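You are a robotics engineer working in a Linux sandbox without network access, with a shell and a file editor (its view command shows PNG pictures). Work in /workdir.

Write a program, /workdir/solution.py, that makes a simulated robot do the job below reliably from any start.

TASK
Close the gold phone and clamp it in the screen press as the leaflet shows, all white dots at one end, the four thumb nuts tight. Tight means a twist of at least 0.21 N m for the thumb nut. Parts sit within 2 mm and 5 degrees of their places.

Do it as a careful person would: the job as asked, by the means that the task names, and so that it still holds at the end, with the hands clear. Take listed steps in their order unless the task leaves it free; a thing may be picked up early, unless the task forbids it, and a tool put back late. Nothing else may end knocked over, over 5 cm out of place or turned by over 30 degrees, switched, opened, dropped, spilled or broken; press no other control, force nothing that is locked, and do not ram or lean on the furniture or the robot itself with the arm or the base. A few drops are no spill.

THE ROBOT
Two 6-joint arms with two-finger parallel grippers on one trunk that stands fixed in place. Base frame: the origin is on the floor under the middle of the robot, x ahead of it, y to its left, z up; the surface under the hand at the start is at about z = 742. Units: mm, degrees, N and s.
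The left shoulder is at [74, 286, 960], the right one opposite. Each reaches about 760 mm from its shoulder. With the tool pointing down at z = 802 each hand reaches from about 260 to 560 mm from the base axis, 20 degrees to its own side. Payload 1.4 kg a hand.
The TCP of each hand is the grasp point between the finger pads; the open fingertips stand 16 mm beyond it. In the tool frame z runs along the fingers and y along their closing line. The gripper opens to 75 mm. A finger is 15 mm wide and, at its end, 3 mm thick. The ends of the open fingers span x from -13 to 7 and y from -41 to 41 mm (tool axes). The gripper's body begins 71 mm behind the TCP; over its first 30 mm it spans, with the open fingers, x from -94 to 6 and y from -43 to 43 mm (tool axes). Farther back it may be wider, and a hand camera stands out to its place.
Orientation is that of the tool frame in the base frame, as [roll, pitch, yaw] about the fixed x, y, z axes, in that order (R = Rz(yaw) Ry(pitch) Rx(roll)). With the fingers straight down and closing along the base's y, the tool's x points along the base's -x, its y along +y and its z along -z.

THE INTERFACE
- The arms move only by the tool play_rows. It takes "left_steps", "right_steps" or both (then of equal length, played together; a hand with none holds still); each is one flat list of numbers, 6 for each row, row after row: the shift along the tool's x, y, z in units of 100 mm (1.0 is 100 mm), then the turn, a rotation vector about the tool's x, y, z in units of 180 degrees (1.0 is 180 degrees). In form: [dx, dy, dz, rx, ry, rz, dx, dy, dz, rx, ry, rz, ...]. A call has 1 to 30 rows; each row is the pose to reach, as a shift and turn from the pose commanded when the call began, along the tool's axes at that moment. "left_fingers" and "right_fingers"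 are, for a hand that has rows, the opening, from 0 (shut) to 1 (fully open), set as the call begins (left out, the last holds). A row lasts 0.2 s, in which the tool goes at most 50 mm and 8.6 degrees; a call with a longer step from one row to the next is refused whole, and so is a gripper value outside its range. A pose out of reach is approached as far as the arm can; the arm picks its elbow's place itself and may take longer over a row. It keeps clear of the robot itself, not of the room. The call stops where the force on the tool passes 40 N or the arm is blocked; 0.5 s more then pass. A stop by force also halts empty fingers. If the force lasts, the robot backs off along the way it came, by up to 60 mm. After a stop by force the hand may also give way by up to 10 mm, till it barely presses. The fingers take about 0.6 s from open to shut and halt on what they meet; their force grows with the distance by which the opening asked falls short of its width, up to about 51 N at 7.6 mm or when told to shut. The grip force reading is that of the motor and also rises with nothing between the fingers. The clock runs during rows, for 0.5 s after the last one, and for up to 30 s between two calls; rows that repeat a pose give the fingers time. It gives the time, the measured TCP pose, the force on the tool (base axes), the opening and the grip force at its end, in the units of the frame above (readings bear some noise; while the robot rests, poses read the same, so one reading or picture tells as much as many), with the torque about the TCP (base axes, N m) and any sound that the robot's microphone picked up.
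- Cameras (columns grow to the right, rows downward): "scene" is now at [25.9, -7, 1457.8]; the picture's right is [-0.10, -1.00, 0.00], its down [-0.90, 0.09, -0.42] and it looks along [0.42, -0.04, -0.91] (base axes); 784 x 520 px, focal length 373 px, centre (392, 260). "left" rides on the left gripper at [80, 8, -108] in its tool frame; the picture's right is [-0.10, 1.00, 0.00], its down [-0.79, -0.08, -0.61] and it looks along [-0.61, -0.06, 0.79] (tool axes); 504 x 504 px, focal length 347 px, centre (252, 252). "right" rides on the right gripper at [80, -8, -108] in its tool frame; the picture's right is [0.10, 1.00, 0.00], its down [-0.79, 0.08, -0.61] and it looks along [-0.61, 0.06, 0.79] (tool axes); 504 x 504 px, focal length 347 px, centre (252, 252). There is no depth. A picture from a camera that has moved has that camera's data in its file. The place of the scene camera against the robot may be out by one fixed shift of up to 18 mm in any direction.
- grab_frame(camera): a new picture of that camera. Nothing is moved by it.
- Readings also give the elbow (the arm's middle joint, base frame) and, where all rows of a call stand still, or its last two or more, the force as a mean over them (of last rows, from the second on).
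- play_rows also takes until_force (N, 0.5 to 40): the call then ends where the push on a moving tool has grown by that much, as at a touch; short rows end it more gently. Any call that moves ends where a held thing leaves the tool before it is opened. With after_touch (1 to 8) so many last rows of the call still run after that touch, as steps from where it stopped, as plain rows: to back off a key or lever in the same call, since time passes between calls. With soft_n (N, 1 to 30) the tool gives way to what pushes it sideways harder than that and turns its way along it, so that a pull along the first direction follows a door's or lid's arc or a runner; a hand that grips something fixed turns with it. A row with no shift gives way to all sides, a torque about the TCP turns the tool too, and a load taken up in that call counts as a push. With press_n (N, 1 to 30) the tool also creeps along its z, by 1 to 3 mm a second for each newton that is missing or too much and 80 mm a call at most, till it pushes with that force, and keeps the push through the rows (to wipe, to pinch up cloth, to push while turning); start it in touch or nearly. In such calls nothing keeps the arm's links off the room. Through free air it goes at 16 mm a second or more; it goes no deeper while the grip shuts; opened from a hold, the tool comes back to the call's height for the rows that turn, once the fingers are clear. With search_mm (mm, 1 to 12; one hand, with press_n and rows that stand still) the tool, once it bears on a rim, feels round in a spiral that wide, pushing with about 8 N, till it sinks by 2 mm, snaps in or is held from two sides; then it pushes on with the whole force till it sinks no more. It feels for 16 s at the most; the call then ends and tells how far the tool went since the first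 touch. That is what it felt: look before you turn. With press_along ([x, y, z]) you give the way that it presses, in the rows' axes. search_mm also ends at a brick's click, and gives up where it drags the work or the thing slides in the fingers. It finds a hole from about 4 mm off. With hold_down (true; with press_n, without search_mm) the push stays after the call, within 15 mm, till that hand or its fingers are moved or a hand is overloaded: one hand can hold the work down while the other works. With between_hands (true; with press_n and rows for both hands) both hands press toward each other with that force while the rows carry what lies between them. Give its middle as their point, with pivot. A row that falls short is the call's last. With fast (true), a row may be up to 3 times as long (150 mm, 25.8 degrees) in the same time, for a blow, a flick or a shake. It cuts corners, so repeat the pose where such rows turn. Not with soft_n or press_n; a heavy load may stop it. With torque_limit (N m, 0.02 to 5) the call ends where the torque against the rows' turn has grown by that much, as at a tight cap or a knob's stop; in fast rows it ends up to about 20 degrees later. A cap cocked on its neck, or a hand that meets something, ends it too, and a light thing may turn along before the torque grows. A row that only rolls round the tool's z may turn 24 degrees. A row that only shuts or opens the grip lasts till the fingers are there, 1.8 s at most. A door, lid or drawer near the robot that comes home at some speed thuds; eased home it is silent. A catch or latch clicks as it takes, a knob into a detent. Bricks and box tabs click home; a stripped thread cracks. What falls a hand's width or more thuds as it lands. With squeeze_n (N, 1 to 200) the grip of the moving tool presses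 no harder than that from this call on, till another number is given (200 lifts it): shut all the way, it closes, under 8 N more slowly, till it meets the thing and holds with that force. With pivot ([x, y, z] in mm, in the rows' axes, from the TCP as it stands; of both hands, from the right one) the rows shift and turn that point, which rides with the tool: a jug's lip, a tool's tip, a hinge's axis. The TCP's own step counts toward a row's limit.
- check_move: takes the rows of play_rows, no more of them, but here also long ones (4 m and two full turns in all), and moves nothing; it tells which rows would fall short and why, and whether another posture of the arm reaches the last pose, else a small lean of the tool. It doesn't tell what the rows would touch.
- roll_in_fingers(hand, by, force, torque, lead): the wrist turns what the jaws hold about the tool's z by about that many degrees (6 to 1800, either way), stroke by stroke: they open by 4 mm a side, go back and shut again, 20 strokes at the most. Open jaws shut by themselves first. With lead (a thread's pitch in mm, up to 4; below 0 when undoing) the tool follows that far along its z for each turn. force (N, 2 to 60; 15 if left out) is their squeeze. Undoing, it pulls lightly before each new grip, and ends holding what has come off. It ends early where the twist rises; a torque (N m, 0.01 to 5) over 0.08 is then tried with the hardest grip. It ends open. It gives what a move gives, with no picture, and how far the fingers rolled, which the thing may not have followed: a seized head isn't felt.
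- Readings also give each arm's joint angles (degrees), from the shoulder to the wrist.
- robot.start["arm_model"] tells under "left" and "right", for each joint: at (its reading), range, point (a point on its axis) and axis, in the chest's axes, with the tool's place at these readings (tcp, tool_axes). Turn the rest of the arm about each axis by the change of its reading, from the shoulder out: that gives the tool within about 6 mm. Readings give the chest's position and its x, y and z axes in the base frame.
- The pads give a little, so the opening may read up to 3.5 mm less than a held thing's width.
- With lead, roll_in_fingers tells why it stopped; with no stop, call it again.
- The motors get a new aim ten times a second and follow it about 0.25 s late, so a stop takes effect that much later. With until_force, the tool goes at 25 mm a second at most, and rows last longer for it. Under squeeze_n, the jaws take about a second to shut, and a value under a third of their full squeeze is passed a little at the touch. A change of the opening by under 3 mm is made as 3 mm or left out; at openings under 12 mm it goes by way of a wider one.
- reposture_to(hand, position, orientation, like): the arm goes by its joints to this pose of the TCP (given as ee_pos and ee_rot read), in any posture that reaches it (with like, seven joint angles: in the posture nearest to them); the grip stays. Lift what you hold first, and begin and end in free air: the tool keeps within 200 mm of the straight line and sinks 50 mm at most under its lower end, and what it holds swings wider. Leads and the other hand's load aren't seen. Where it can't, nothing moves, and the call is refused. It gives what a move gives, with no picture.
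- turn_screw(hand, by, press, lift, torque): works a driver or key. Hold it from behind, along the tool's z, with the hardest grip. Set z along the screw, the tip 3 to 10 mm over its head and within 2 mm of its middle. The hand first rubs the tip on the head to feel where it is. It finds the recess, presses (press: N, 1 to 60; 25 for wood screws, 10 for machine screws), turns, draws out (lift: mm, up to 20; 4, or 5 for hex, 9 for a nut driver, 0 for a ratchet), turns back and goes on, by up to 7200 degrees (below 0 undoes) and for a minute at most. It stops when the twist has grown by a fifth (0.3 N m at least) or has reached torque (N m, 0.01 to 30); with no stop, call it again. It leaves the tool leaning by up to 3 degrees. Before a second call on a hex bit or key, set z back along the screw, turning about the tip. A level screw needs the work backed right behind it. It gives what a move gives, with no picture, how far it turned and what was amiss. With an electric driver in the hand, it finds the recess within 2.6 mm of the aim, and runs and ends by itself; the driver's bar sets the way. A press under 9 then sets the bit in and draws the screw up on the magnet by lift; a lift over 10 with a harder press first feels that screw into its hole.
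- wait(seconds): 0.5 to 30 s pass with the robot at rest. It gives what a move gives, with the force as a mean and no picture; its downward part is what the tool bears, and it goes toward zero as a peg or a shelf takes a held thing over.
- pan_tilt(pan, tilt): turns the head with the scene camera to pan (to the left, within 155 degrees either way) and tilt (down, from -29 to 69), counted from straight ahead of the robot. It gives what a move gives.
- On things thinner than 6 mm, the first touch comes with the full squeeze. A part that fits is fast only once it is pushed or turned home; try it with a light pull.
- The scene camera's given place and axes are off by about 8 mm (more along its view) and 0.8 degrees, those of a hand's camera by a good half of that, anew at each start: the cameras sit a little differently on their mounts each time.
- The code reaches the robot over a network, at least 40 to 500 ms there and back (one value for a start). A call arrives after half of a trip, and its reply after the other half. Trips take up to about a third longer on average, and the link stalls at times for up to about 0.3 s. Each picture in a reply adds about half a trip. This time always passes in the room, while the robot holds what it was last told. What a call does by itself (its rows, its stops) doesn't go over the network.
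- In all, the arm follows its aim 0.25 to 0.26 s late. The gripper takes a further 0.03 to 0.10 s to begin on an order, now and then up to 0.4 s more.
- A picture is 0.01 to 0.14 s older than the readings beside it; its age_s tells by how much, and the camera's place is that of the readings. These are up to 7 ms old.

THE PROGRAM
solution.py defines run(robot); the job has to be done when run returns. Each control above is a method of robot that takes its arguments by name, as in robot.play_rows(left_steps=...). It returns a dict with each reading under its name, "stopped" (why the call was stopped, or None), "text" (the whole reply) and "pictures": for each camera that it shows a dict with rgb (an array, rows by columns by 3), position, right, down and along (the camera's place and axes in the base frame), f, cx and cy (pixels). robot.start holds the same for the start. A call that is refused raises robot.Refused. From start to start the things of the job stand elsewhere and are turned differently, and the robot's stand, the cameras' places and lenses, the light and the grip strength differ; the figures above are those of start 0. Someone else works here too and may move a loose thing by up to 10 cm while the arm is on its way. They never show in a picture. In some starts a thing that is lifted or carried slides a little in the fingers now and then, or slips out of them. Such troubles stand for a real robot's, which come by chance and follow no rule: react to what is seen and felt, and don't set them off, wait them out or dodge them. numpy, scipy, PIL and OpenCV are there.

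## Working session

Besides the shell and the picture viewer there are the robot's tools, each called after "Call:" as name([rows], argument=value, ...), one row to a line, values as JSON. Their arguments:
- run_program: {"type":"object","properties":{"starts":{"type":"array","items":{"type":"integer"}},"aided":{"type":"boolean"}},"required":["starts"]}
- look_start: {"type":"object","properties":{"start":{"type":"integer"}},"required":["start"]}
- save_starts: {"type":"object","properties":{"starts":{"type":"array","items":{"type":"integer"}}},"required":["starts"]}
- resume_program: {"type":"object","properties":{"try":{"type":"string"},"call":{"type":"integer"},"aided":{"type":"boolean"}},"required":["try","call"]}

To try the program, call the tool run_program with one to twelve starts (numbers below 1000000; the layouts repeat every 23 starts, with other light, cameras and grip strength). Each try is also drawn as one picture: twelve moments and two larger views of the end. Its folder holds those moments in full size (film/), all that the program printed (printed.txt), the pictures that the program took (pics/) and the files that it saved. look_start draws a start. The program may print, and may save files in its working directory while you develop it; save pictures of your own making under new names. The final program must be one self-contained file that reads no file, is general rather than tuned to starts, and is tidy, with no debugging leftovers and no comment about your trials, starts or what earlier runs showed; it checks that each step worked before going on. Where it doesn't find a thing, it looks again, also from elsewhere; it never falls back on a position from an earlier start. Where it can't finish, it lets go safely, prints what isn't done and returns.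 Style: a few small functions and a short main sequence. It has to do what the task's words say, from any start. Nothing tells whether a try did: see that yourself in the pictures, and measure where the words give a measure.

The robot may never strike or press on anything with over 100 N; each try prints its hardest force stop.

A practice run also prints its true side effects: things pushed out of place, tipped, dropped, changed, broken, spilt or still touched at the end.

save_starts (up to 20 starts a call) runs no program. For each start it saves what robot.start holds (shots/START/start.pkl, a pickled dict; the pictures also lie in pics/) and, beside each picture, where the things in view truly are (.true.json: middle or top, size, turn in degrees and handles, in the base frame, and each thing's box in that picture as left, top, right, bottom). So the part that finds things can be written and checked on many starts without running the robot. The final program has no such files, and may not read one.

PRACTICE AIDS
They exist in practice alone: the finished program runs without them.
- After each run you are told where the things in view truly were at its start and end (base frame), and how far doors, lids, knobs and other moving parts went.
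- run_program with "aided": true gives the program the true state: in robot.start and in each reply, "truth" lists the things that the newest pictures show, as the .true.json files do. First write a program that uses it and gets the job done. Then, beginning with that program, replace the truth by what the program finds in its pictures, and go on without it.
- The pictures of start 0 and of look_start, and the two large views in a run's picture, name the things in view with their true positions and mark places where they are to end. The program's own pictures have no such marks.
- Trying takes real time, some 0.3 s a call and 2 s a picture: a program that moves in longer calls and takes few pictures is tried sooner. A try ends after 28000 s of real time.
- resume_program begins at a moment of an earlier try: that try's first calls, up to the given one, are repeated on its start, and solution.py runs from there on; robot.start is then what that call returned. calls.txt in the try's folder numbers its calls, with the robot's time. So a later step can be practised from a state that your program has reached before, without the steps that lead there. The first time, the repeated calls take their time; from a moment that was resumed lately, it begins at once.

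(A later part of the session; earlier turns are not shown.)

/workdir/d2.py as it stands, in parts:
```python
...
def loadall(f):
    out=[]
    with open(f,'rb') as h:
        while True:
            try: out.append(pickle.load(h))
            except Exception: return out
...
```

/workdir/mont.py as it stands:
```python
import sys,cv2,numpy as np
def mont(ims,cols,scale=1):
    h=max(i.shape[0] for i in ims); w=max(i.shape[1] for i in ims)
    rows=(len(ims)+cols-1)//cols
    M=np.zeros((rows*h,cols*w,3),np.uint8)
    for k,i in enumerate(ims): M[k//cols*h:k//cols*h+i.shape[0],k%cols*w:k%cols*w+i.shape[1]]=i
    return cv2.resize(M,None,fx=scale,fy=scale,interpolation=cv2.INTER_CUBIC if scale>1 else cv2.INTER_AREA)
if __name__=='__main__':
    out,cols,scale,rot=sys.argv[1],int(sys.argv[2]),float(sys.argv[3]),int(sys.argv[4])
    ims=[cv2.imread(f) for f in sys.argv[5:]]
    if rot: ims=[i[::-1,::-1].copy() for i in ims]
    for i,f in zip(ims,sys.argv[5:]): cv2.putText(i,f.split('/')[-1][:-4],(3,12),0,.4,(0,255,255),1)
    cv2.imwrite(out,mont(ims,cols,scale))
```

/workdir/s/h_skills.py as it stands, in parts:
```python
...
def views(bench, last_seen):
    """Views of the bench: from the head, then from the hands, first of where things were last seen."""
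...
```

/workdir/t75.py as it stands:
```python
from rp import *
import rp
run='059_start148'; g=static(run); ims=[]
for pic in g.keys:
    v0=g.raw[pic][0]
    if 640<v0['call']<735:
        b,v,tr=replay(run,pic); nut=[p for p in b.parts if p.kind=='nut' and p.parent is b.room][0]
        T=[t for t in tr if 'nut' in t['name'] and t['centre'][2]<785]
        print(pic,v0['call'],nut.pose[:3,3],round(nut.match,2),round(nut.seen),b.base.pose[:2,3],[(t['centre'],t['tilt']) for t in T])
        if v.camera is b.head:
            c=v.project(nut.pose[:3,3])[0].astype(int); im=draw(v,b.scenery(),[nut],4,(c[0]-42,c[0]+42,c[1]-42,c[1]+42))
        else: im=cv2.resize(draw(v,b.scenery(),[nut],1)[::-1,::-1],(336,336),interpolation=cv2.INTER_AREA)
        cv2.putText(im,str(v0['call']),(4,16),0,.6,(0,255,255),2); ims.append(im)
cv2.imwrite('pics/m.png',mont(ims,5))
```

```bash
cd /workdir; grep -E "TROUBLE|REVERSED|found|push|OTHER|vantage|turn up|plan" runs/060_start148/log.txt | cut -c1-150 | head -50; sed -i "s/run='059_start148'/run=sys.argv[1]/; s/if 640<v0\['call'\]<735:/if len(ims)<25:/" t75.py; python3 t75.py 060_start148
```

```text
[660 1110s] push nut right -1.74 2.17 0.00 [16.5  32.59 17.1 ] [-25.01  57.82  -0.  ] 30.33 47.00 [ 21.  69.  54.  16. -27.  68.]
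[662 1120s] vantage 1.31 20.00 36.00 100.00 0.00
[681 1151s] not found nut [555.72  70.51 757.09] 3.09 179.98 0.20 1.15 7
[684 1154s] not found nut [555.73  70.5  757.09] 3.10 179.98 0.22 1.15 7
[687 1157s] not found nut [555.73  70.51 757.09] 3.11 179.98 0.19 1.15 5
[689 1162s] not found nut [555.72  70.47 757.08] 3.11 179.98 0.02 1.15 1
[692 1170s] found nut [545.19  83.22 757.08] -5.20 179.99 0.94 1.51 5
[692 1170s] MARK pushed
[692 1170s] push nut right -1.00 1.47 0.00 [29.12 22.52 17.1 ] [-30.3   30.51  -0.  ] -0.15 47.00 [ 23.  71.  48.  18. -27.  68.]
[693 1178s] vantage 1.38 40.00 36.00 100.00 0.00
[710 1205s] not found nut [545.54  83.11 757.08] -5.30 179.98 0.74 1.15 5
[713 1208s] not found nut [545.52  83.07 757.08] -5.29 179.98 0.72 1.15 7
[716 1210s] not found nut [545.49  83.04 757.08] -5.28 179.98 0.80 1.15 5
[718 1214s] not found nut [545.5   83.02 757.08] -5.29 179.98 0.00 1.15 7
[721 1221s] found nut [544.98  82.31 757.08] -13.09 179.99 0.93 1.49 5
[721 1221s] MARK pushed
[721 1221s] push nut right -0.93 1.39 0.00 [22.99 17.38 17.1 ] [-21.02  27.99  -0.  ] -8.04 47.00 [ 23.  70.  51.  17. -27.  68.]
[722 1229s] vantage 1.44 20.00 36.00 135.00 0.00
[727 1237s] OTHER SIDE 0.89 0.84
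[727 1237s] TROUBLE the nut is not where it was
[730 1241s] push nut right -1.54 4.81 0.00 [ 0.  25.8 -2. ] [-12.12 -53.65  -0.  ] -12.73 35.00 [ 32.  77.  25.  44. -13.  53.]
[731 1254s] vantage 1.47 60.00 36.00 100.00 0.00
[733 1257s] OTHER SIDE 0.86 0.74
[733 1257s] TROUBLE the nut is not where it was
[736 1262s] push nut right -0.92 1.38 0.00 [23.   17.38 17.09] [-20.64  28.27  -0.  ] -8.82 47.00 [ 23.  69.  52.  17. -27.  68.]
[737 1268s] vantage 1.44 20.00 36.00 135.00 0.00
[742 1276s] OTHER SIDE 0.84 0.82
[742 1276s] TROUBLE the nut is not where it was
[745 1280s] push nut right -1.57 4.82 0.00 [ 0.   25.8  -2.02] [-12.21 -53.63  -0.  ] -12.83 35.00 [ 32.  77.  25.  44. -13.  53.]
[746 1293s] vantage 1.47 60.00 36.00 100.00 0.00
[748 1296s] OTHER SIDE 0.90 0.79
[748 1296s] TROUBLE the nut is not where it was
[751 1301s] push nut right -0.90 1.37 0.00 [23.   17.39 17.08] [-20.37  28.46  -0.  ] -9.35 47.00 [ 23.  69.  52.  16. -27.  68.]
[752 1307s] vantage 1.44 20.00 36.00 135.00 0.00
[757 1315s] OTHER SIDE 0.91 0.85
[757 1315s] TROUBLE the nut is not where it was
[760 1319s] push nut right -1.62 4.81 0.00 [ 0.   25.8  -2.03] [-13.24 -53.38  -0.  ] -13.93 35.00 [ 32.  78.  24.  44. -13.  53.]
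[761 1332s] vantage 1.47 60.00 36.00 100.00 0.00
[763 1334s] OTHER SIDE 0.87 0.74
[763 1334s] TROUBLE the nut is not where it was
[766 1339s] push nut right -0.88 1.36 0.00 [23.   17.4  17.07] [-19.97  28.74  -0.  ] -10.15 47.00 [ 23.  69.  52.  16. -27.  68.]
[767 1346s] vantage 1.44 20.00 36.00 135.00 0.00
[772 1354s] OTHER SIDE 0.93 0.85
[772 1354s] TROUBLE the nut is not where it was
[775 1358s] push nut right -1.67 4.85 0.00 [ 0.   25.8  -2.04] [-13.55 -53.31  -0.  ] -14.26 35.00 [ 32.  78.  24.  44. -13.  53.]
[776 1370s] vantage 1.47 60.00 36.00 100.00 0.00
[778 1373s] OTHER SIDE 0.89 0.78
[778 1373s] TROUBLE the nut is not where it was
[781 1378s] push nut right -0.88 1.36 0.00 [23.   17.41 17.05] [-20.12  28.64  -0.  ] -9.85 47.00 [ 23.  69.  52.  17. -27.  68.]
[782 1384s] vantage 1.44 20.00 36.00 135.00 0.00
133 664 [555.05  69.55 757.1 ] 0.92 67 [494.94 143.04] []
134 667 [555.72  70.51 757.09] 0.81 88 [495.29 143.56] []
135 681 [555.72  70.51 757.09] 0.2 23 [495.27 143.54] [([557.0, 81.0, 749.0], 180)]
136 684 [555.73  70.5  757.09] 0.22 23 [495.27 143.52] [([557.0, 81.0, 749.0], 180)]
137 687 [555.73  70.51 757.09] 0.19 24 [495.26 143.52] [([557.0, 81.0, 749.0], 180)]
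138 689 [555.72  70.47 757.08] 0.02 64 [495.24 143.47] [([557.0, 81.0, 749.0], 180)]
139 692 [545.19  83.22 757.08] 0.94 73 [495.12 143.49] [([557.0, 81.0, 749.0], 180)]
140 695 [545.22  81.87 757.02] 0.91 63 [494.78 142.19] [([557.0, 81.0, 749.0], 180)]
141 698 [545.48  82.83 756.93] 0.88 39 [494.78 143.09] [([557.0, 81.0, 749.0], 180)]
142 710 [545.54  83.11 757.08] 0.74 13 [495.07 143.41] []
143 713 [545.52  83.07 757.08] 0.72 11 [495.07 143.39] []
144 716 [545.49  83.04 757.08] 0.8 13 [495.06 143.38] []
145 718 [545.5   83.02 757.08] 0.0 0 [495.08 143.36] []
146 721 [544.98  82.31 757.08] 0.93 73 [494.99 143.38] []
147 724 [545.23  81.   757.03] 0.97 14 [495.01 142.49] []
148 727 [544.87  82.06 757.24] 0.86 34 [494.54 143.33] []
149 733 [541.44  78.29 741.  ] 0.76 66 [494.07 143.02] []
150 739 [544.91  81.29 756.99] 0.98 16 [494.79 142.89] []
151 742 [545.18  81.76 757.18] 0.82 35 [494.85 143.11] []
152 748 [541.64  78.51 740.83] 0.76 64 [494.02 142.91] []
153 754 [544.97  81.35 757.  ] 0.97 14 [494.76 142.96] []
154 757 [545.34  81.72 757.21] 0.85 31 [495.01 143.11] []
155 763 [541.63  78.3  740.85] 0.74 63 [494.21 142.68] []
156 769 [544.88  81.33 756.98] 1.0 14 [494.82 143.08] []
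157 772 [545.46  81.53 757.17] 0.88 25 [495.2  142.98] []
```

View /workdir/pics/m.png

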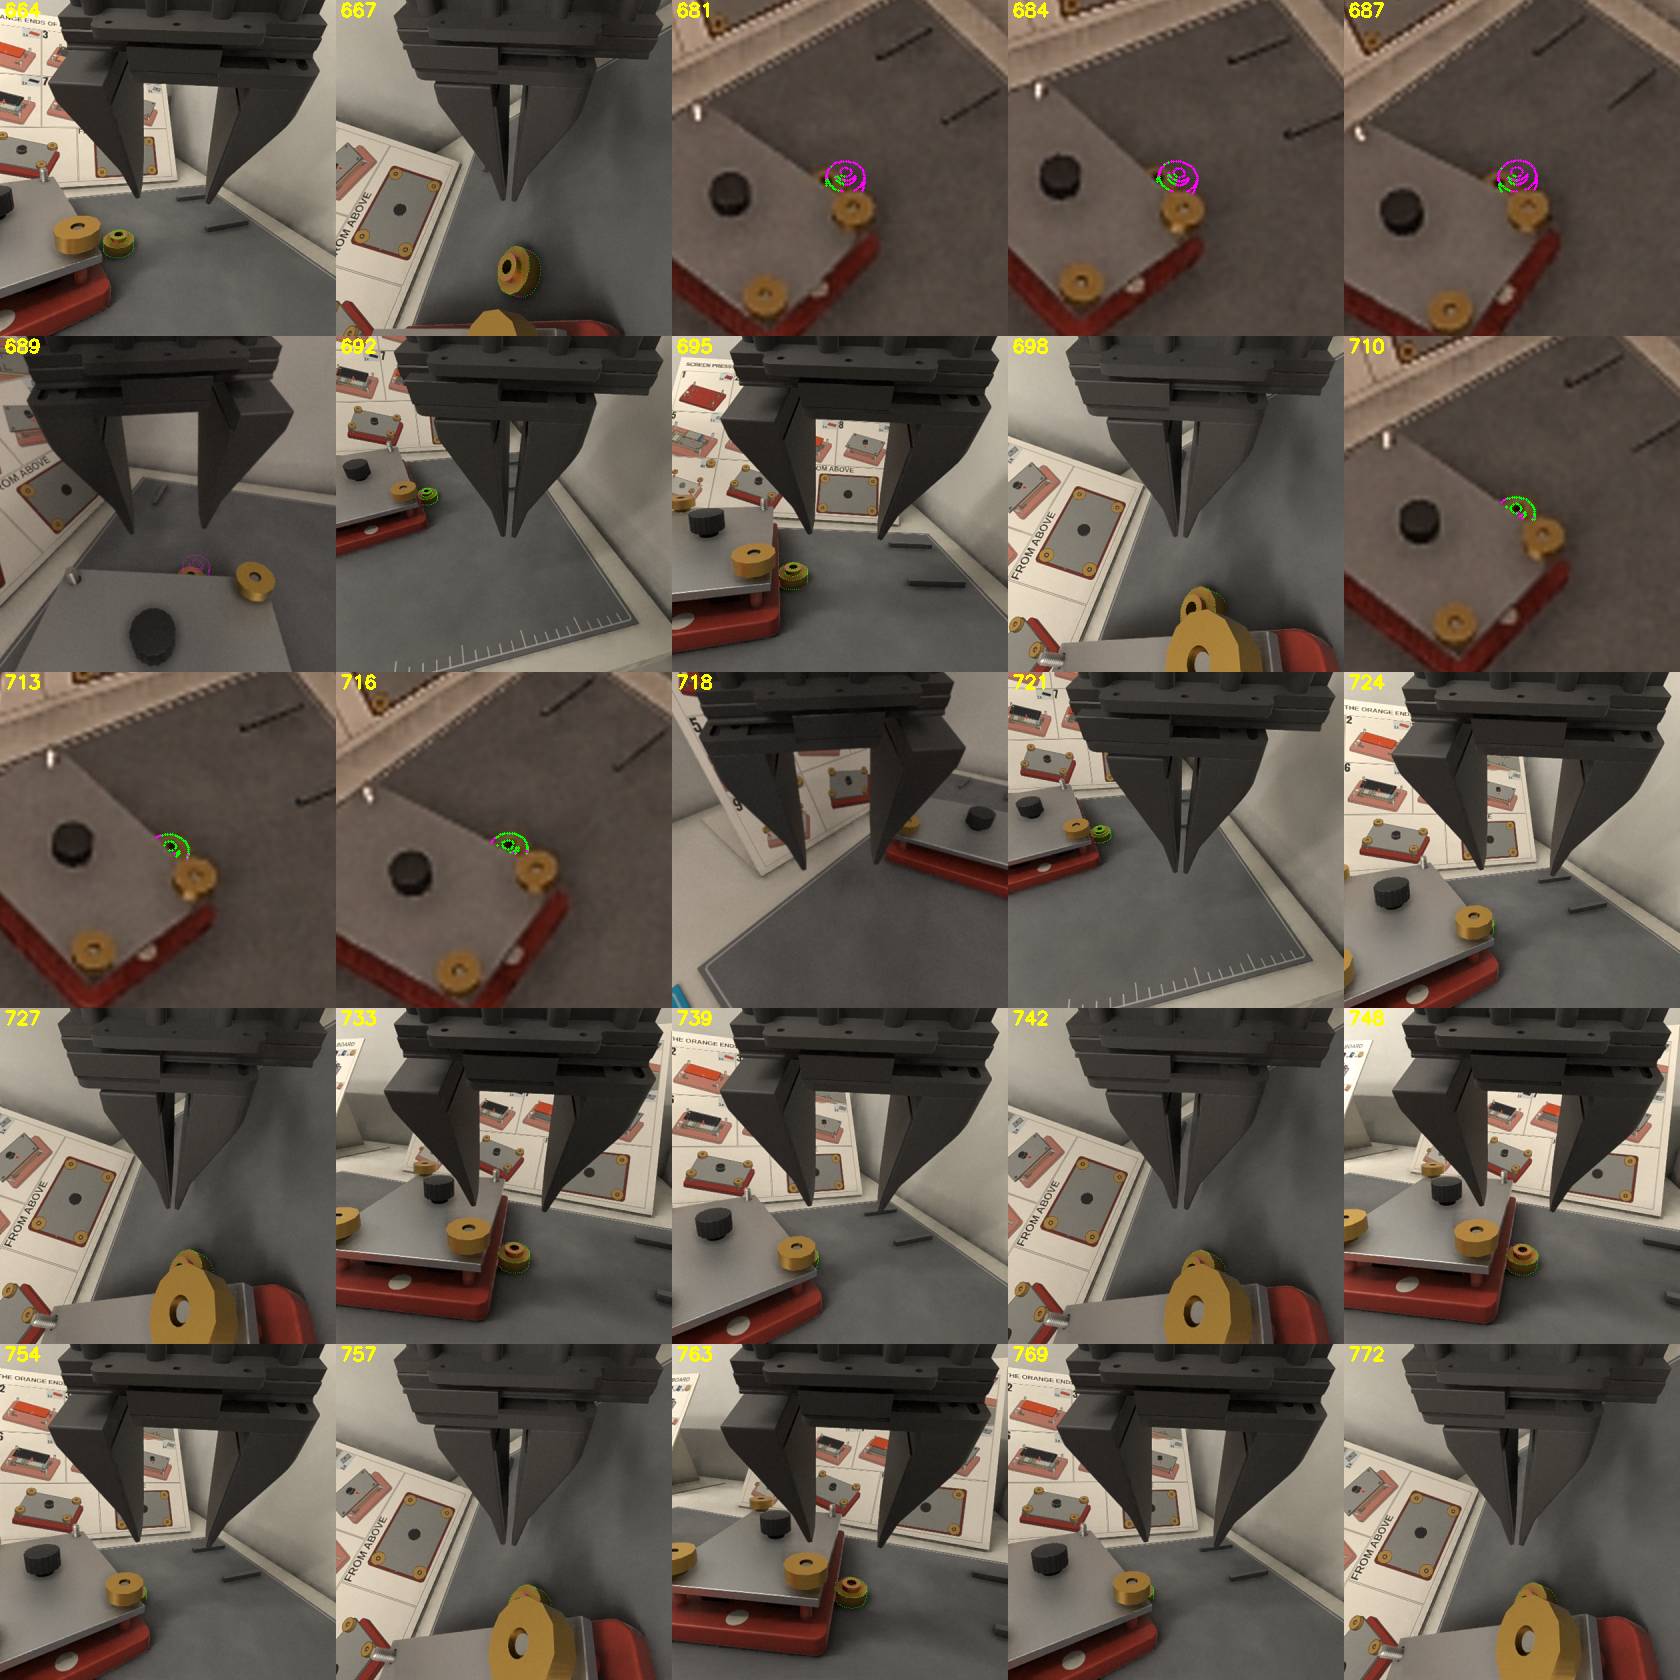

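```bash
cd /workdir && grep -n "vantage(" s/*.py; grep -h -B6 "OTHER SIDE" runs/0[345]*/log.txt | grep -E "OTHER|view|pic" | cut -c1-220 | head -20; python3 - <<'E'
from d2 import *
S=[]
for d in sorted(glob.glob('runs/053_*')):
    V=loadall(d+'/views.pkl')
    for a,b,c in zip(V,V[1:],V[2:]):
        for t in c['things']:
            if t[0]=='nut':
                pb=[u for u in b['things'] if u[4]==t[4]]; pa=[u for u in a['things'] if u[4]==t[4]]
                if pb and pa and pb[0][5]==0 and t[5]!=0: S.append((pa[0][3],pb[0][3]))
print(len(S),np.percentile(S,(0,10,50,90),axis=0))
E
```

```text
s/g_plan.py:112:def vantage(bench, arm, pose):
s/i_parts.py:61:    travel(bench, arm, vantage(bench, arm, part.pose @ hold))
[390 787s]   pic 95 mat:1.00/5 robot:0.86/41 robot:0.85/41 base:0.95/113 plate:0.95/165 nut:0.93/77
[392 790s]   pic 96 robot:0.82/41 robot:0.86/40 base:0.74/74 plate:0.75/78 nut:0.74/75
[392 790s] OTHER SIDE 0.87 0.74
[310 583s]   pic 80 mat:1.00/15 base:0.91/65 plate:0.90/96 nut:0.96/29 nut:0.97/28 nut:0.95/27 nut:0.95/28
[313 589s]   pic 81 mat:0.91/6 robot:0.87/39 robot:0.92/39 base:0.87/103 plate:0.92/191 nut:0.92/79 nut:0.98/78 nut:0.98/31 nut:1.00/11
[313 589s] OTHER SIDE 0.99 0.92
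[511 744s]   pic 105 mat:1.00/19 base:0.94/73 plate:0.86/128 nut:0.95/34 nut:1.00/33 nut:1.00/31 nut:1.00/40
[514 748s]   pic 106 mat:0.25/7 robot:0.41/42 robot:0.53/43 base:0.93/144 plate:0.95/265 nut:0.76/78 nut:0.49/43
[514 748s] OTHER SIDE 0.85 0.76
[565 1038s]   pic 118 mat:0.67/10 robot:0.09/43 robot:0.92/43 base:0.74/92 plate:0.83/81 nut:0.94/79 nut:1.00/34 nut:0.99/79
[567 1041s]   pic 119 mat:0.00/5 robot:0.30/39 robot:0.93/39 base:0.83/25 nut:0.89/76
[567 1041s] OTHER SIDE 0.89 0.89
[573 1050s]   pic 120 mat:0.68/10 robot:0.08/42 robot:0.90/43 base:0.77/89 plate:0.84/77 nut:0.94/79 nut:1.00/25 nut:0.88/82
[573 1050s] OTHER SIDE 0.98 0.88
[514 844s]   pic 106 mat:0.36/10 robot:0.79/52 robot:0.83/52 base:0.58/108 plate:0.58/131 nut:0.79/78
[514 844s]   pic 106 mat:0.91/10 robot:0.79/52 robot:0.83/52 base:0.61/109 plate:0.58/131 nut:0.79/77
[514 844s] OTHER SIDE 0.89 0.79
[541 887s]   pic 112 mat:1.00/8 robot:0.93/40 robot:0.83/54 base:0.92/76 plate:0.72/48 nut:0.91/77 nut:1.00/61
[541 887s] OTHER SIDE 0.94 0.91
[701 1092s]   pic 124 mat:0.84/24 base:0.98/72 plate:0.95/99 nut:0.97/34 nut:0.98/39 nut:0.98/36 nut:0.97/36
37 [[60.74 39.02]
 [72.09 69.  ]
 [75.03 73.8 ]
 [78.85 77.22]]
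```

```bash
cd /workdir && wc -l s/*.py && cat s/g_plan.py
```

```text
  125 s/a_geometry.py
  134 s/b_shapes.py
   66 s/c_belief.py
  311 s/d_vision.py
  177 s/e_arm.py
  180 s/f_bench.py
  324 s/g_plan.py
  100 s/h_skills.py
  292 s/i_parts.py
  144 s/j_nuts.py
   58 s/z_main.py
 1911 total


# ---------------------------------------------------------------- planning

FINGER_BALLS = np.array([(4, 1, 13, 3), (-3, 1, 13, 3), (3, 2, 3, 4), (-9, 2, 3, 4), (1, 4, -10, 6), (-19, 4, -10, 6),
                         (-2, 8, -28, 10), (-32, 10, -28, 11), (-5, 12, -50, 15), (-40, 12, -50, 15),
                         (-78, 5, -55, 17)], float)
HAND_BALLS = np.array([*[(x, y, -80, 23) for x in (-12, -76) for y in (-27, 27)], (-44, 0, -115, 36),
                       (88, 0, -120, 24), (45, 0, -100, 15)], float)
ARM_BALLS = {3: np.array([(-30, 0, z, 45) for z in (60, 130, 200)], float),
             4: np.array([(0, 0, 0, 50), (0, 0, 74, 42), (-62, 0, 74, 45), (-50, 0, 25, 40)], float)}
TIP_HEIGHT = {"screen": -0.7, "plate": 8.0, "nut": 4.0}
ROUND_WIDTH = {"plate": 27.5, "nut": 28.0}
DECK_SPACE = ((-200, -440, 800), (160, 440, 900))
WALL, LIFT, TIPPING_HEIGHT, MOST_FOLD, DETOUR, AWKWARD = -319.0, 32.0, 52.0, 204.0, 1.5, 3.0


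def block(pose, low, high):
    """An obstacle box, as the pose that maps the room into it and its half size."""
    low, high = np.array(low, float), np.array(high, float)
    return inv(pose @ shift(*(low + high) / 2)), (high - low) / 2


def balls(frames, opening, load=None):
    """Centres and radii of the balls that cover an arm and the part in its hand."""
    hand = [(FINGER_BALLS + (0, opening / 2, 0, 0)) * (1, way, 1, 1) for way in (1, -1)] + [HAND_BALLS]
    if load:
        hand.append(np.c_[apply(inv(load.parent.pose) @ load.pose, load.shape.grid(5, 3, 2)), np.full(15, 3)])
    groups = {**ARM_BALLS, 7: np.vstack(hand)}
    return (np.concatenate([apply(frames[link], group[:, :3]) for link, group in groups.items()], -2),
            np.concatenate([group[:, 3] for group in groups.values()]))


def in_phone(bench, part):
    offset = apply(inv(bench.phone.pose), part.pose[:3, 3])
    return part.kind in ("board", "battery") and (np.abs(offset) < (60, 27, 6)).all()


def part_blocks(bench, skip, roomy):
    """The press and the loose parts. `roomy` fills the space between the studs."""
    base = bench.base.pose
    blocks = [block(base, (-90, -61, 0), (90, 61, STUD_TOP if roomy else 8)),
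              *[block(base @ shift(*stud), (-4, -4, 0), (4, 4, STUD_TOP - 8)) for stud in STUDS],
              *[block(base @ shift(*corner * (57, 24)), (-10, -10, 0), (10, 10, GUIDE_TOP)) for corner in CORNERS
                if skip and skip.kind in ("pad", "phone")]]
    blocks += [block(bench.rails.pose, rail.corners.min(0), rail.corners.max(0)) for rail in bench.rails.shape.solids]
    if skip and in_phone(bench, skip):
        blocks += [block(bench.phone.pose @ turn(Z, angle), low, (80, 45, 6))
                   for angle in (0.0, 180.0) for low in ((63.7, -45, 0), (-80, 30.7, 0))]
    for part in bench.parts[1:]:
        if part is not skip and (part.parent is bench.room or part.kind in ROUND_WIDTH):
            corners = np.vstack([solid.corners for solid in part.shape.solids])
            bodies = [solid.corners for solid in part.shape.solids[:2]] if part.kind == "plate" else [corners]
            blocks += [block(part.pose, body.min(0) - (0, 0, 10), body.max(0) - (0, 0, 2.5)) for body in bodies]
    return blocks


def obstacles(bench, arm, skip=None, roomy=False):
    """Bench, wall, leaflet, the robot's deck and shoulder, the other arm and the parts."""
    mat, other = bench.mat.pose, arm.other
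    centres, radii = balls(other.frames(np.array(PARKED[other.side])), FULL_OPENING)
    return [block(mat, (-205, -330, -99), (500, 900, -7)), block(mat, (-205, 300, -9), (200, 900, 25)),
            block(mat, (-900, -600, -99), (900, WALL, 900)),
            block(mat @ shift(x=180) @ turn(Y, 27), (0, -330, 0), (200, 900, 300)),
            block(np.eye(4), *DECK_SPACE), block(shift(*SHOULDER[arm.side]), (-50, -50, -60), (50, 50, 100)),
            block(np.eye(4), (centres - radii[:, None]).min(0), (centres + radii[:, None]).max(0)),
            *part_blocks(bench, skip, roomy)]


def clearance(blocks, centres, radii):
    least = np.full(centres.shape[:-2], np.inf)
    for into, half in blocks:
        beyond = np.abs(apply(into, centres)) - half
        distance = norm(np.maximum(beyond, 0), axis=-1) + np.minimum(beyond.max(-1), 0)
        least = np.minimum(least, (distance - radii).min(-1))
    return least


def elbow_room(arm, blocks, joints, opening, load=None):
    """An arm's clearance. The robot itself keeps off its deck by the bare readings, so these count too."""
    as_read = clearance([block(np.eye(4), *DECK_SPACE)], *balls(chained(link_steps(arm.side, joints)), opening))
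    return np.minimum(clearance(blocks, *balls(arm.frames(joints), opening, load)), as_read - 5)


def strain(arm, blocks, poses, opening, wanted_gap=6.0):
    """How awkward each tool pose is; infinite where the arm cannot be there."""
    joints = arm.solve(poses, 3)
    margin = np.minimum(joints - JOINT_LOW, JOINT_HIGH - joints)
    cost = (np.maximum(0, 1 - margin / (8, 8, 8, 8, 30, 8)) ** 2).sum(-1) + (joints[..., 4] / 70) ** 2
    cost += (np.maximum(0, 55 - joints[..., 2]) / 45) ** 2 + (arm.lost_reach(joints) / 5) ** 2
    gap, possible = np.full(cost.shape, -1.0), (margin > 0).all(-1)
    gap[possible] = elbow_room(arm, blocks, joints[possible], opening)
    return np.where(gap > 0, cost + 2 * np.maximum(0, 1 - gap / wanted_gap) ** 2, np.inf)


def raised(arm, pose, height):
    """Joint angles over a pose; where the arm is too short for that, it swings up from the shoulder."""
    joints = arm.solve(shift(z=height) @ pose)
    if (joints > JOINT_LOW - 1).all() and (joints < JOINT_HIGH + 1).all():
        return joints
    reach = norm(pose[:2, 3] - SHOULDER[arm.side][:2]) - CRANK
    return arm.solve(pose) - (0, np.degrees(height / reach), 0, 0, 0, 0)


def screened(bench, cameras, point):
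    """Whether the press stands between each camera and a point beside it."""
    press = part_blocks(bench, None, roomy=True)[:1]
    lines = point + (cameras[:, None, :3, 3] - point) * np.linspace(0, 0.6, 16)[:, None]
    return (clearance(press, lines, 0) < -2) & (clearance(press, point[None], 0) > 0)


def vantage(bench, arm, pose):
    """Joint angles, on the way to a pose, at which the hand's camera has a good view of what is there."""
    azimuth, lean, distance, short = combinations(range(0, 360, 20), range(-12, 37, 12),
                                                  (70, 100, 135, 170), (0, 50, 100))
    poses = shift(*pose[:3, 3]) @ turn(Z, azimuth) @ turn(Y, 180 - lean) @ shift(short, 0, -distance)
    cameras = poses @ arm.camera.local
    blind = np.maximum(0, 230 - cameras[:, 0, 3]) / 30 + 3 * screened(bench, cameras, apply(pose, (0, 0, 16)))
    cost = (strain(arm, obstacles(bench, arm, roomy=True), poses, arm.opening, 30) + blind + short / 70
            + np.abs(lean) / 50 + np.abs(distance - 100) / 200 + norm(poses[:, :3, 1] - pose[:3, 1], axis=1) / 2)
    dev_log("vantage", cost.min(), azimuth[cost.argmin()], lean[cost.argmin()], distance[cost.argmin()], short[cost.argmin()])  #DEV
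    return arm.solve(poses[cost.argmin()]) if np.isfinite(cost.min()) else raised(arm, pose, LIFT)


def route(bench, arm, goal, load=None, wanted_gap=22.0):
    """Joint angles that lead to a goal, with the hand lifted and drawn in as far as the obstacles need."""
    share = np.linspace(0, 1, 25)
    rise, fold, ramp, delay = combinations((0, 3, 6, 10, 15, 22, 32, 45), (0, 0.7, 1.3, 1.9), (0.17, 0.5), (0, 0.15))
    ahead = np.clip((share - delay[:, None]) / (1 - 2 * delay[:, None]), 0, 1)
    bulge = np.minimum(1, np.minimum(share, 1 - share) / ramp[:, None]) * rise[:, None]
    lift = np.outer(fold, (0, 0, 1, -1, 0, 0)) + (0, -1, 0, 1, 0, 0)
    paths = arm.joints + ahead[..., None] * (goal - arm.joints) + bulge[..., None] * lift[:, None]
    paths = np.clip(paths, JOINT_LOW - 2, JOINT_HIGH + 1)
    paths[..., 3] = np.minimum(paths[..., 3], MOST_FOLD - paths[..., 2])
    gap = elbow_room(arm, obstacles(bench, arm, load, roomy=True), paths, arm.opening, load)
    steps = norm(np.diff(balls(arm.frames(paths), arm.opening, load)[0], axis=1), axis=-1).max(-1)
    cost = (steps * (1 + 30 * np.maximum(0, 1 - np.minimum(gap[:, 1:], gap[:, :-1]) / wanted_gap) ** 2)).sum(1)
    best = cost.argmin()
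    dev_log("route", rise[best], fold[best], gap[best].min(), gap[best, [0, -1]])  #DEV
    if gap[best].min() < min(0, gap[best, 0], gap[best, -1]) - 2:
        raise Trouble(f"the {arm.side} arm has no free way")
    bends = norm(np.diff(paths[best], 2, axis=0), axis=1) > 1e-6
    return [*paths[best, 1:-1][bends], goal]


def leaning_holds(offset, height, azimuth, lean):
    """Tool poses whose lowest fingertip corner is at a height, leaning away from the camera."""
    tip = np.where(lean > 0, 7, -5) * np.sin(np.radians(lean))
    return shift(offset, 0, height + tip) @ turn(Z, azimuth) @ turn(Y, 180.0 - lean) @ shift(z=-16)


def holds_on(part):
    """Tool poses, in a part's frame, that hold it across its width, and how poor a hold each one is."""
    step = {"nut": 15, "plate": 30, "board": 90}.get(part.kind, 180)
    spare = part.shape.half[0] - 14
    offsets = np.linspace(-spare, spare, 7) if step == 180 else (0,)
    offset, azimuth, lean = combinations(offsets, np.arange(0, 360, step), np.arange(-24, 49, 8))
    on_stack = part.kind in ("pad", "phone", "screen") and part.pose[2, 3] > SURFACE + 19
    height = TIP_HEIGHT.get(part.kind, 0.0) + 2.4 * on_stack
    blind = np.cos(np.radians(azimuth)) ** 2 * (part.kind == "plate")
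    return leaning_holds(offset, height, azimuth, lean), (offset / 50) ** 2 + ((lean - 4) / 30) ** 2 + blind


def width_in(part, hold):
    """A part's width between the fingers."""
    across = np.abs(hold[:3, Y]).argmax()
    return part.shape.top if across == Z else ROUND_WIDTH.get(part.kind) or 2 * part.shape.half[across]


def turns_of(part, pose):
    """Holds on a toppled part, its pose over a spot once the hand has swung, and how little each one helps."""
    nut = part.kind == "nut"
    swings = [(8, 8), (40, 40), *([(48, -32), (-32, 48)] if nut else [(48, -60)])]
    azimuth, before, after = np.array([(azimuth, *swing) for azimuth in range(0, 360, 10) for swing in swings], float).T
    points, middle = part.shape.samples[:, :3], pose @ shift(z=0.6 * part.shape.top)
    tips = max(apply(pose, points)[:, Z].min(), middle[Z, 3] - part.shape.top / 2)
    holds = inv(pose) @ levelled(middle, tips) @ leaning_holds(0.0, 0.0, azimuth, before)
    ends = leaning_holds(0.0, 0.0, 0.0, after) @ inv(holds)
    ends = shift(z=np.where(after < -40, TIPPING_HEIGHT, -apply(ends, points)[..., Z].min(1))) @ ends
    closing = np.abs(holds[:, :3, Y])
    squareness = np.maximum(closing.max(1), nut * norm(closing[:, :2], axis=1))
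    return holds, ends, 600 * (1 - squareness) - 30 * ends[:, Z, Z] + [width_in(part, hold) / 8 for hold in holds]


def free_spots(bench, part, count=90):
    """Poses on the mat with room round the part."""
    x, y, angle = combinations(np.arange(-160, 161, 16), np.arange(-260, 261, 20), np.arange(0, 360, 15))
    spots = shift(x, y, 0) @ turn(Z, angle)
    outline = part.shape.grid(9, 5, 1)
    spots = bench.mat.pose @ spots[(np.abs(apply(spots, outline))[..., :2] < bench.mat.shape.half - 4).all((1, 2))]
    spots = np.random.default_rng(len(spots)).permutation(spots)[:5000]
    gap = clearance(part_blocks(bench, part, roomy=True), apply(spots, outline), 0)
    return spots[np.argsort(-np.minimum(gap, 22), kind="stable")[:min(count, (gap > 8).sum())]]


def spot_for(bench, arm, part, release, next_hold):
    """The free spot, if any, at which a part is most easily let go and taken again."""
    spots, opening = free_spots(bench, part, 600), width_in(part, np.eye(4)) + 14
    poses = spots[:, None] @ [release, shift(z=LIFT) @ release, next_hold]
    costs = strain(arm, obstacles(bench, arm, part, roomy=True), poses, opening, 25)
    cost = np.minimum(costs, (np.inf, np.inf, 10)).sum(1)
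    return spots[cost.argmin()] if np.isfinite(cost).any() else None


def efforts(bench, part, poses, spare):
    """How awkward it is to hold a part, by pose, arm and hold, with the fingers open by `spare` more than it needs."""
    holds, poor = holds_on(part)
    width = max(width_in(part, hold) for hold in holds)
    return np.stack([strain(arm, obstacles(bench, arm, part), poses[:, None] @ holds, width + spare)
                     for arm in bench.arms], 1) + poor / 2


def least_effort(bench, part):
    return efforts(bench, part, part.pose[None], 10).min()


def plan_transfer(bench, part, parent, places, tried):
    """Arm, hold, parent and place for the next move of a part: one of its places, or a spot for a better hold."""
    holds, taking = holds_on(part)[0], efforts(bench, part, part.pose[None], 10)
    for arm, hold in tried:
        taking[0, bench.arms.index(arm)] += 0.2 * (norm((holds - hold)[:, :3, :3], axis=(1, 2)) < 0.7)
    placing = efforts(bench, part, parent.pose @ places, 4) * (1 if part.kind == "nut" else 3)
    stops, costs = places, taking + placing
    if costs.min() > taking.min() + placing.min() + DETOUR or not np.isfinite(costs.min()):
        spots = free_spots(bench, part)
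        there = efforts(bench, part, spots, 14)
        onward = np.minimum((there + placing.min(0)).min((1, 2)), there.min((1, 2)) + placing.min() + 3 * DETOUR)
        stops, costs = np.vstack([stops, spots]), np.vstack([costs, taking + there + onward[:, None, None] + DETOUR])
    if not np.isfinite(costs.min()):
        raise Trouble(f"the {part.kind} cannot be brought to its place")
    stop, arm, hold = np.unravel_index(costs.argmin(), costs.shape)
    dev_log("plan", part.kind, bench.arms[arm].side, "direct" if stop < len(places) else "via", "off %.0f az %.0f lean %.0f" % (holds[hold][0, 3], heading(holds[hold]), 180 - tilt(holds[hold])), taking.min(), placing.min(), costs.min(), bench.arms[arm].solve(part.pose @ holds[hold]).round(), bench.arms[arm].solve((parent.pose if stop < len(places) else np.eye(4)) @ stops[stop] @ holds[hold]).round())  #DEV
    return bench.arms[arm], holds[hold], parent if stop < len(places) else bench.room, stops[stop]


def plan_turn(bench, part):
    """Arm, hold, tool pose over the spot, and spot for the next move of a toppled part, if there is one."""
    holds, ends, poor = turns_of(part, part.pose)
    opening = width_in(part, np.eye(4)) + 12
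    cost = np.array([strain(arm, obstacles(bench, arm, part), part.pose @ holds, opening) + poor for arm in bench.arms])
    for side, k in zip(*np.unravel_index(cost.argsort(None)[:(cost < 55).sum()], cost.shape)):
        arm, release, (later, _, useless) = bench.arms[side], ends[k] @ holds[k], turns_of(part, ends[k])
        spot = spot_for(bench, arm, part, release, ends[k] @ later[useless.argmin()] if tilt(ends[k]) > 78 else release)
        if spot is not None:
            dev_log("turn up", arm.side, tilt(part.pose), 180 - tilt(part.pose @ holds[k]), tilt(ends[k]), cost[side, k] - poor[k], poor[k])  #DEV
            return arm, holds[k], release, spot
    return None


def pushes_on(part):
    """Points just outside a part's outline, the shifts of a fingertip from there, and where each leaves the part."""
    side, along, slant, length, gap = combinations(range(0, 360, 90), (-0.7, 0, 0.7), range(-40, 41, 20),
                                                   (25, 45), (12, 20))
    outward, sideways = np.moveaxis(turn(Z, side)[:, :3, :2], -1, 0)
    level = levelled(part.pose, apply(part.pose, part.shape.foot(part.pose, 2, 2))[:, Z].mean() - 2)
    points = apply(level, (outward + along[:, None] * sideways) * (*part.shape.half, 0))
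    ways = -(level @ turn(Z, side + slant))[:, :3, 0]
    levers, moves = points - level[:3, 3], ways * length[:, None]
    spin = np.cross(levers, moves)[:, 2] / ((levers ** 2).sum(1) + 0.35 * (part.shape.half ** 2).sum())
    ends = shift(*(points + moves).T) @ turn(Z, np.degrees(spin)) @ shift(*-points.T) @ part.pose
    return points - gap[:, None] * ways, moves + (gap[:, None] - 2) * ways, ends


def pointing(bearing):
    """Poses of the shut hand, leaning out along about this bearing, with its lowest corner at the origin."""
    azimuth, lean, roll = combinations(range(-24, 25, 12), (15, 35, 47, 54, 61), (-90, -65, -40, 0, 40, 65, 90))
    hands = turn(Z, bearing + azimuth) @ turn(Y, 180 - lean) @ turn(Z, roll)
    tips = apply(hands, combinations((7, -5), (2, -2), (16,)).T)
    return shift(*-tips[np.arange(len(tips)), tips[..., 2].argmin(1)].T) @ hands


def poor_slide(hands, move):
    """How badly each hand pushes: one that trails far rides up on the part; one that leads far, or steeply, digs in."""
    ahead = hands[:, :3, Z] @ move / norm(move)
    return 2 * np.minimum(0, ahead) ** 2 + 4 * (ahead > np.where(hands[:, Z, Z] < -0.72, -0.1, 0.55))


def remoteness(bench, part, poses):
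    """How awkward a part is to hold at each pose, how far it is from easy reach and how near the wall."""
    reach = np.min([norm(poses[:, :3, 3] - shoulder, axis=1) for shoulder in SHOULDER.values()], 0)
    by_wall = np.maximum(0, WALL + 80 - (inv(bench.mat.pose) @ poses)[:, Y, 3])
    return np.minimum(efforts(bench, part, poses, 10).min((1, 2)), 6) + np.abs(reach - 450) / 15 + by_wall / 30


def plan_push(bench, part):
    """The cost of the best push that makes a part easier to hold, and its arm, start in the part's frame and shift."""
    starts, moves, ends = pushes_on(part)
    gains = remoteness(bench, part, part.pose[None]) - remoteness(bench, part, ends)
    room = clearance(obstacles(bench, bench.arms[0], part), apply(ends, part.shape.grid(9, 5, 1)), 0)
    crowded, least, plan = np.maximum(0, 4 - room), np.inf, None
    for arm in bench.arms:
        before, after = obstacles(bench, arm), obstacles(bench, arm, part)
        for k in np.flatnonzero((gains > 0.3) & [bench.on_bench(end, margin=20) for end in ends]):
            hands = shift(*starts[k]) @ pointing(bearing_of(arm.side, starts[k]))
            in_vain = sum(norm(start - starts[k]) < 15 for start in bench.vain_pushes)
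            cost = (strain(arm, before, hands, 0) + strain(arm, after, shift(*moves[k]) @ hands, 0)
                    + poor_slide(hands, moves[k]) + crowded[k] / 3 + 2 * in_vain - gains[k])
            if cost.min() < least:
                least, plan = cost.min(), (arm, inv(part.pose) @ hands[cost.argmin()], moves[k])
                note = (arm.side, least, gains[k], crowded[k], apply(inv(part.pose), starts[k]), moves[k], heading(ends[k]), 180 - tilt(hands[cost.argmin()]), arm.solve(hands[cost.argmin()]).round())  #DEV
    dev_log("push", part.kind, *(note if plan else ["none"]))  #DEV
    return least, plan


def plan_drag(bench, part):
    """Arm, start and shift with which the fingertips on top of a part draw it away from the phone's rim."""
    starts = leaning_holds(0.0, part.shape.top - 1.5, *combinations(range(0, 360, 30), (0, 16, 32)))
    cost = np.array([strain(arm, obstacles(bench, arm, part), part.pose @ starts, 0) for arm in bench.arms])
    arm, start = np.unravel_index(cost.argmin(), cost.shape)
    x, y, _ = np.clip(apply(inv(bench.phone.pose), part.pose[:3, 3]), -15, 15)
    return bench.arms[arm], starts[start], bench.phone.pose[:3, :2] @ (-x, -y)


def in_the_way(bench, part, push_cost):
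    """The nearest loose part, if any, without which this one could be held, or pushed much more easily."""
    loose = [other for other in bench.parts[1:] if other is not part and other.parent is bench.room]
    for other in sorted(loose, key=lambda other: norm(other.pose[:3, 3] - part.pose[:3, 3]))[:3]:
        saved = bench.belief.save()
        other.hang(bench.room, NOWHERE, EXACT)
        helps = least_effort(bench, part) < AWKWARD or plan_push(bench, part)[0] < push_cost - DETOUR
        bench.belief.restore(saved)
        if helps:
            return other
    return None
```

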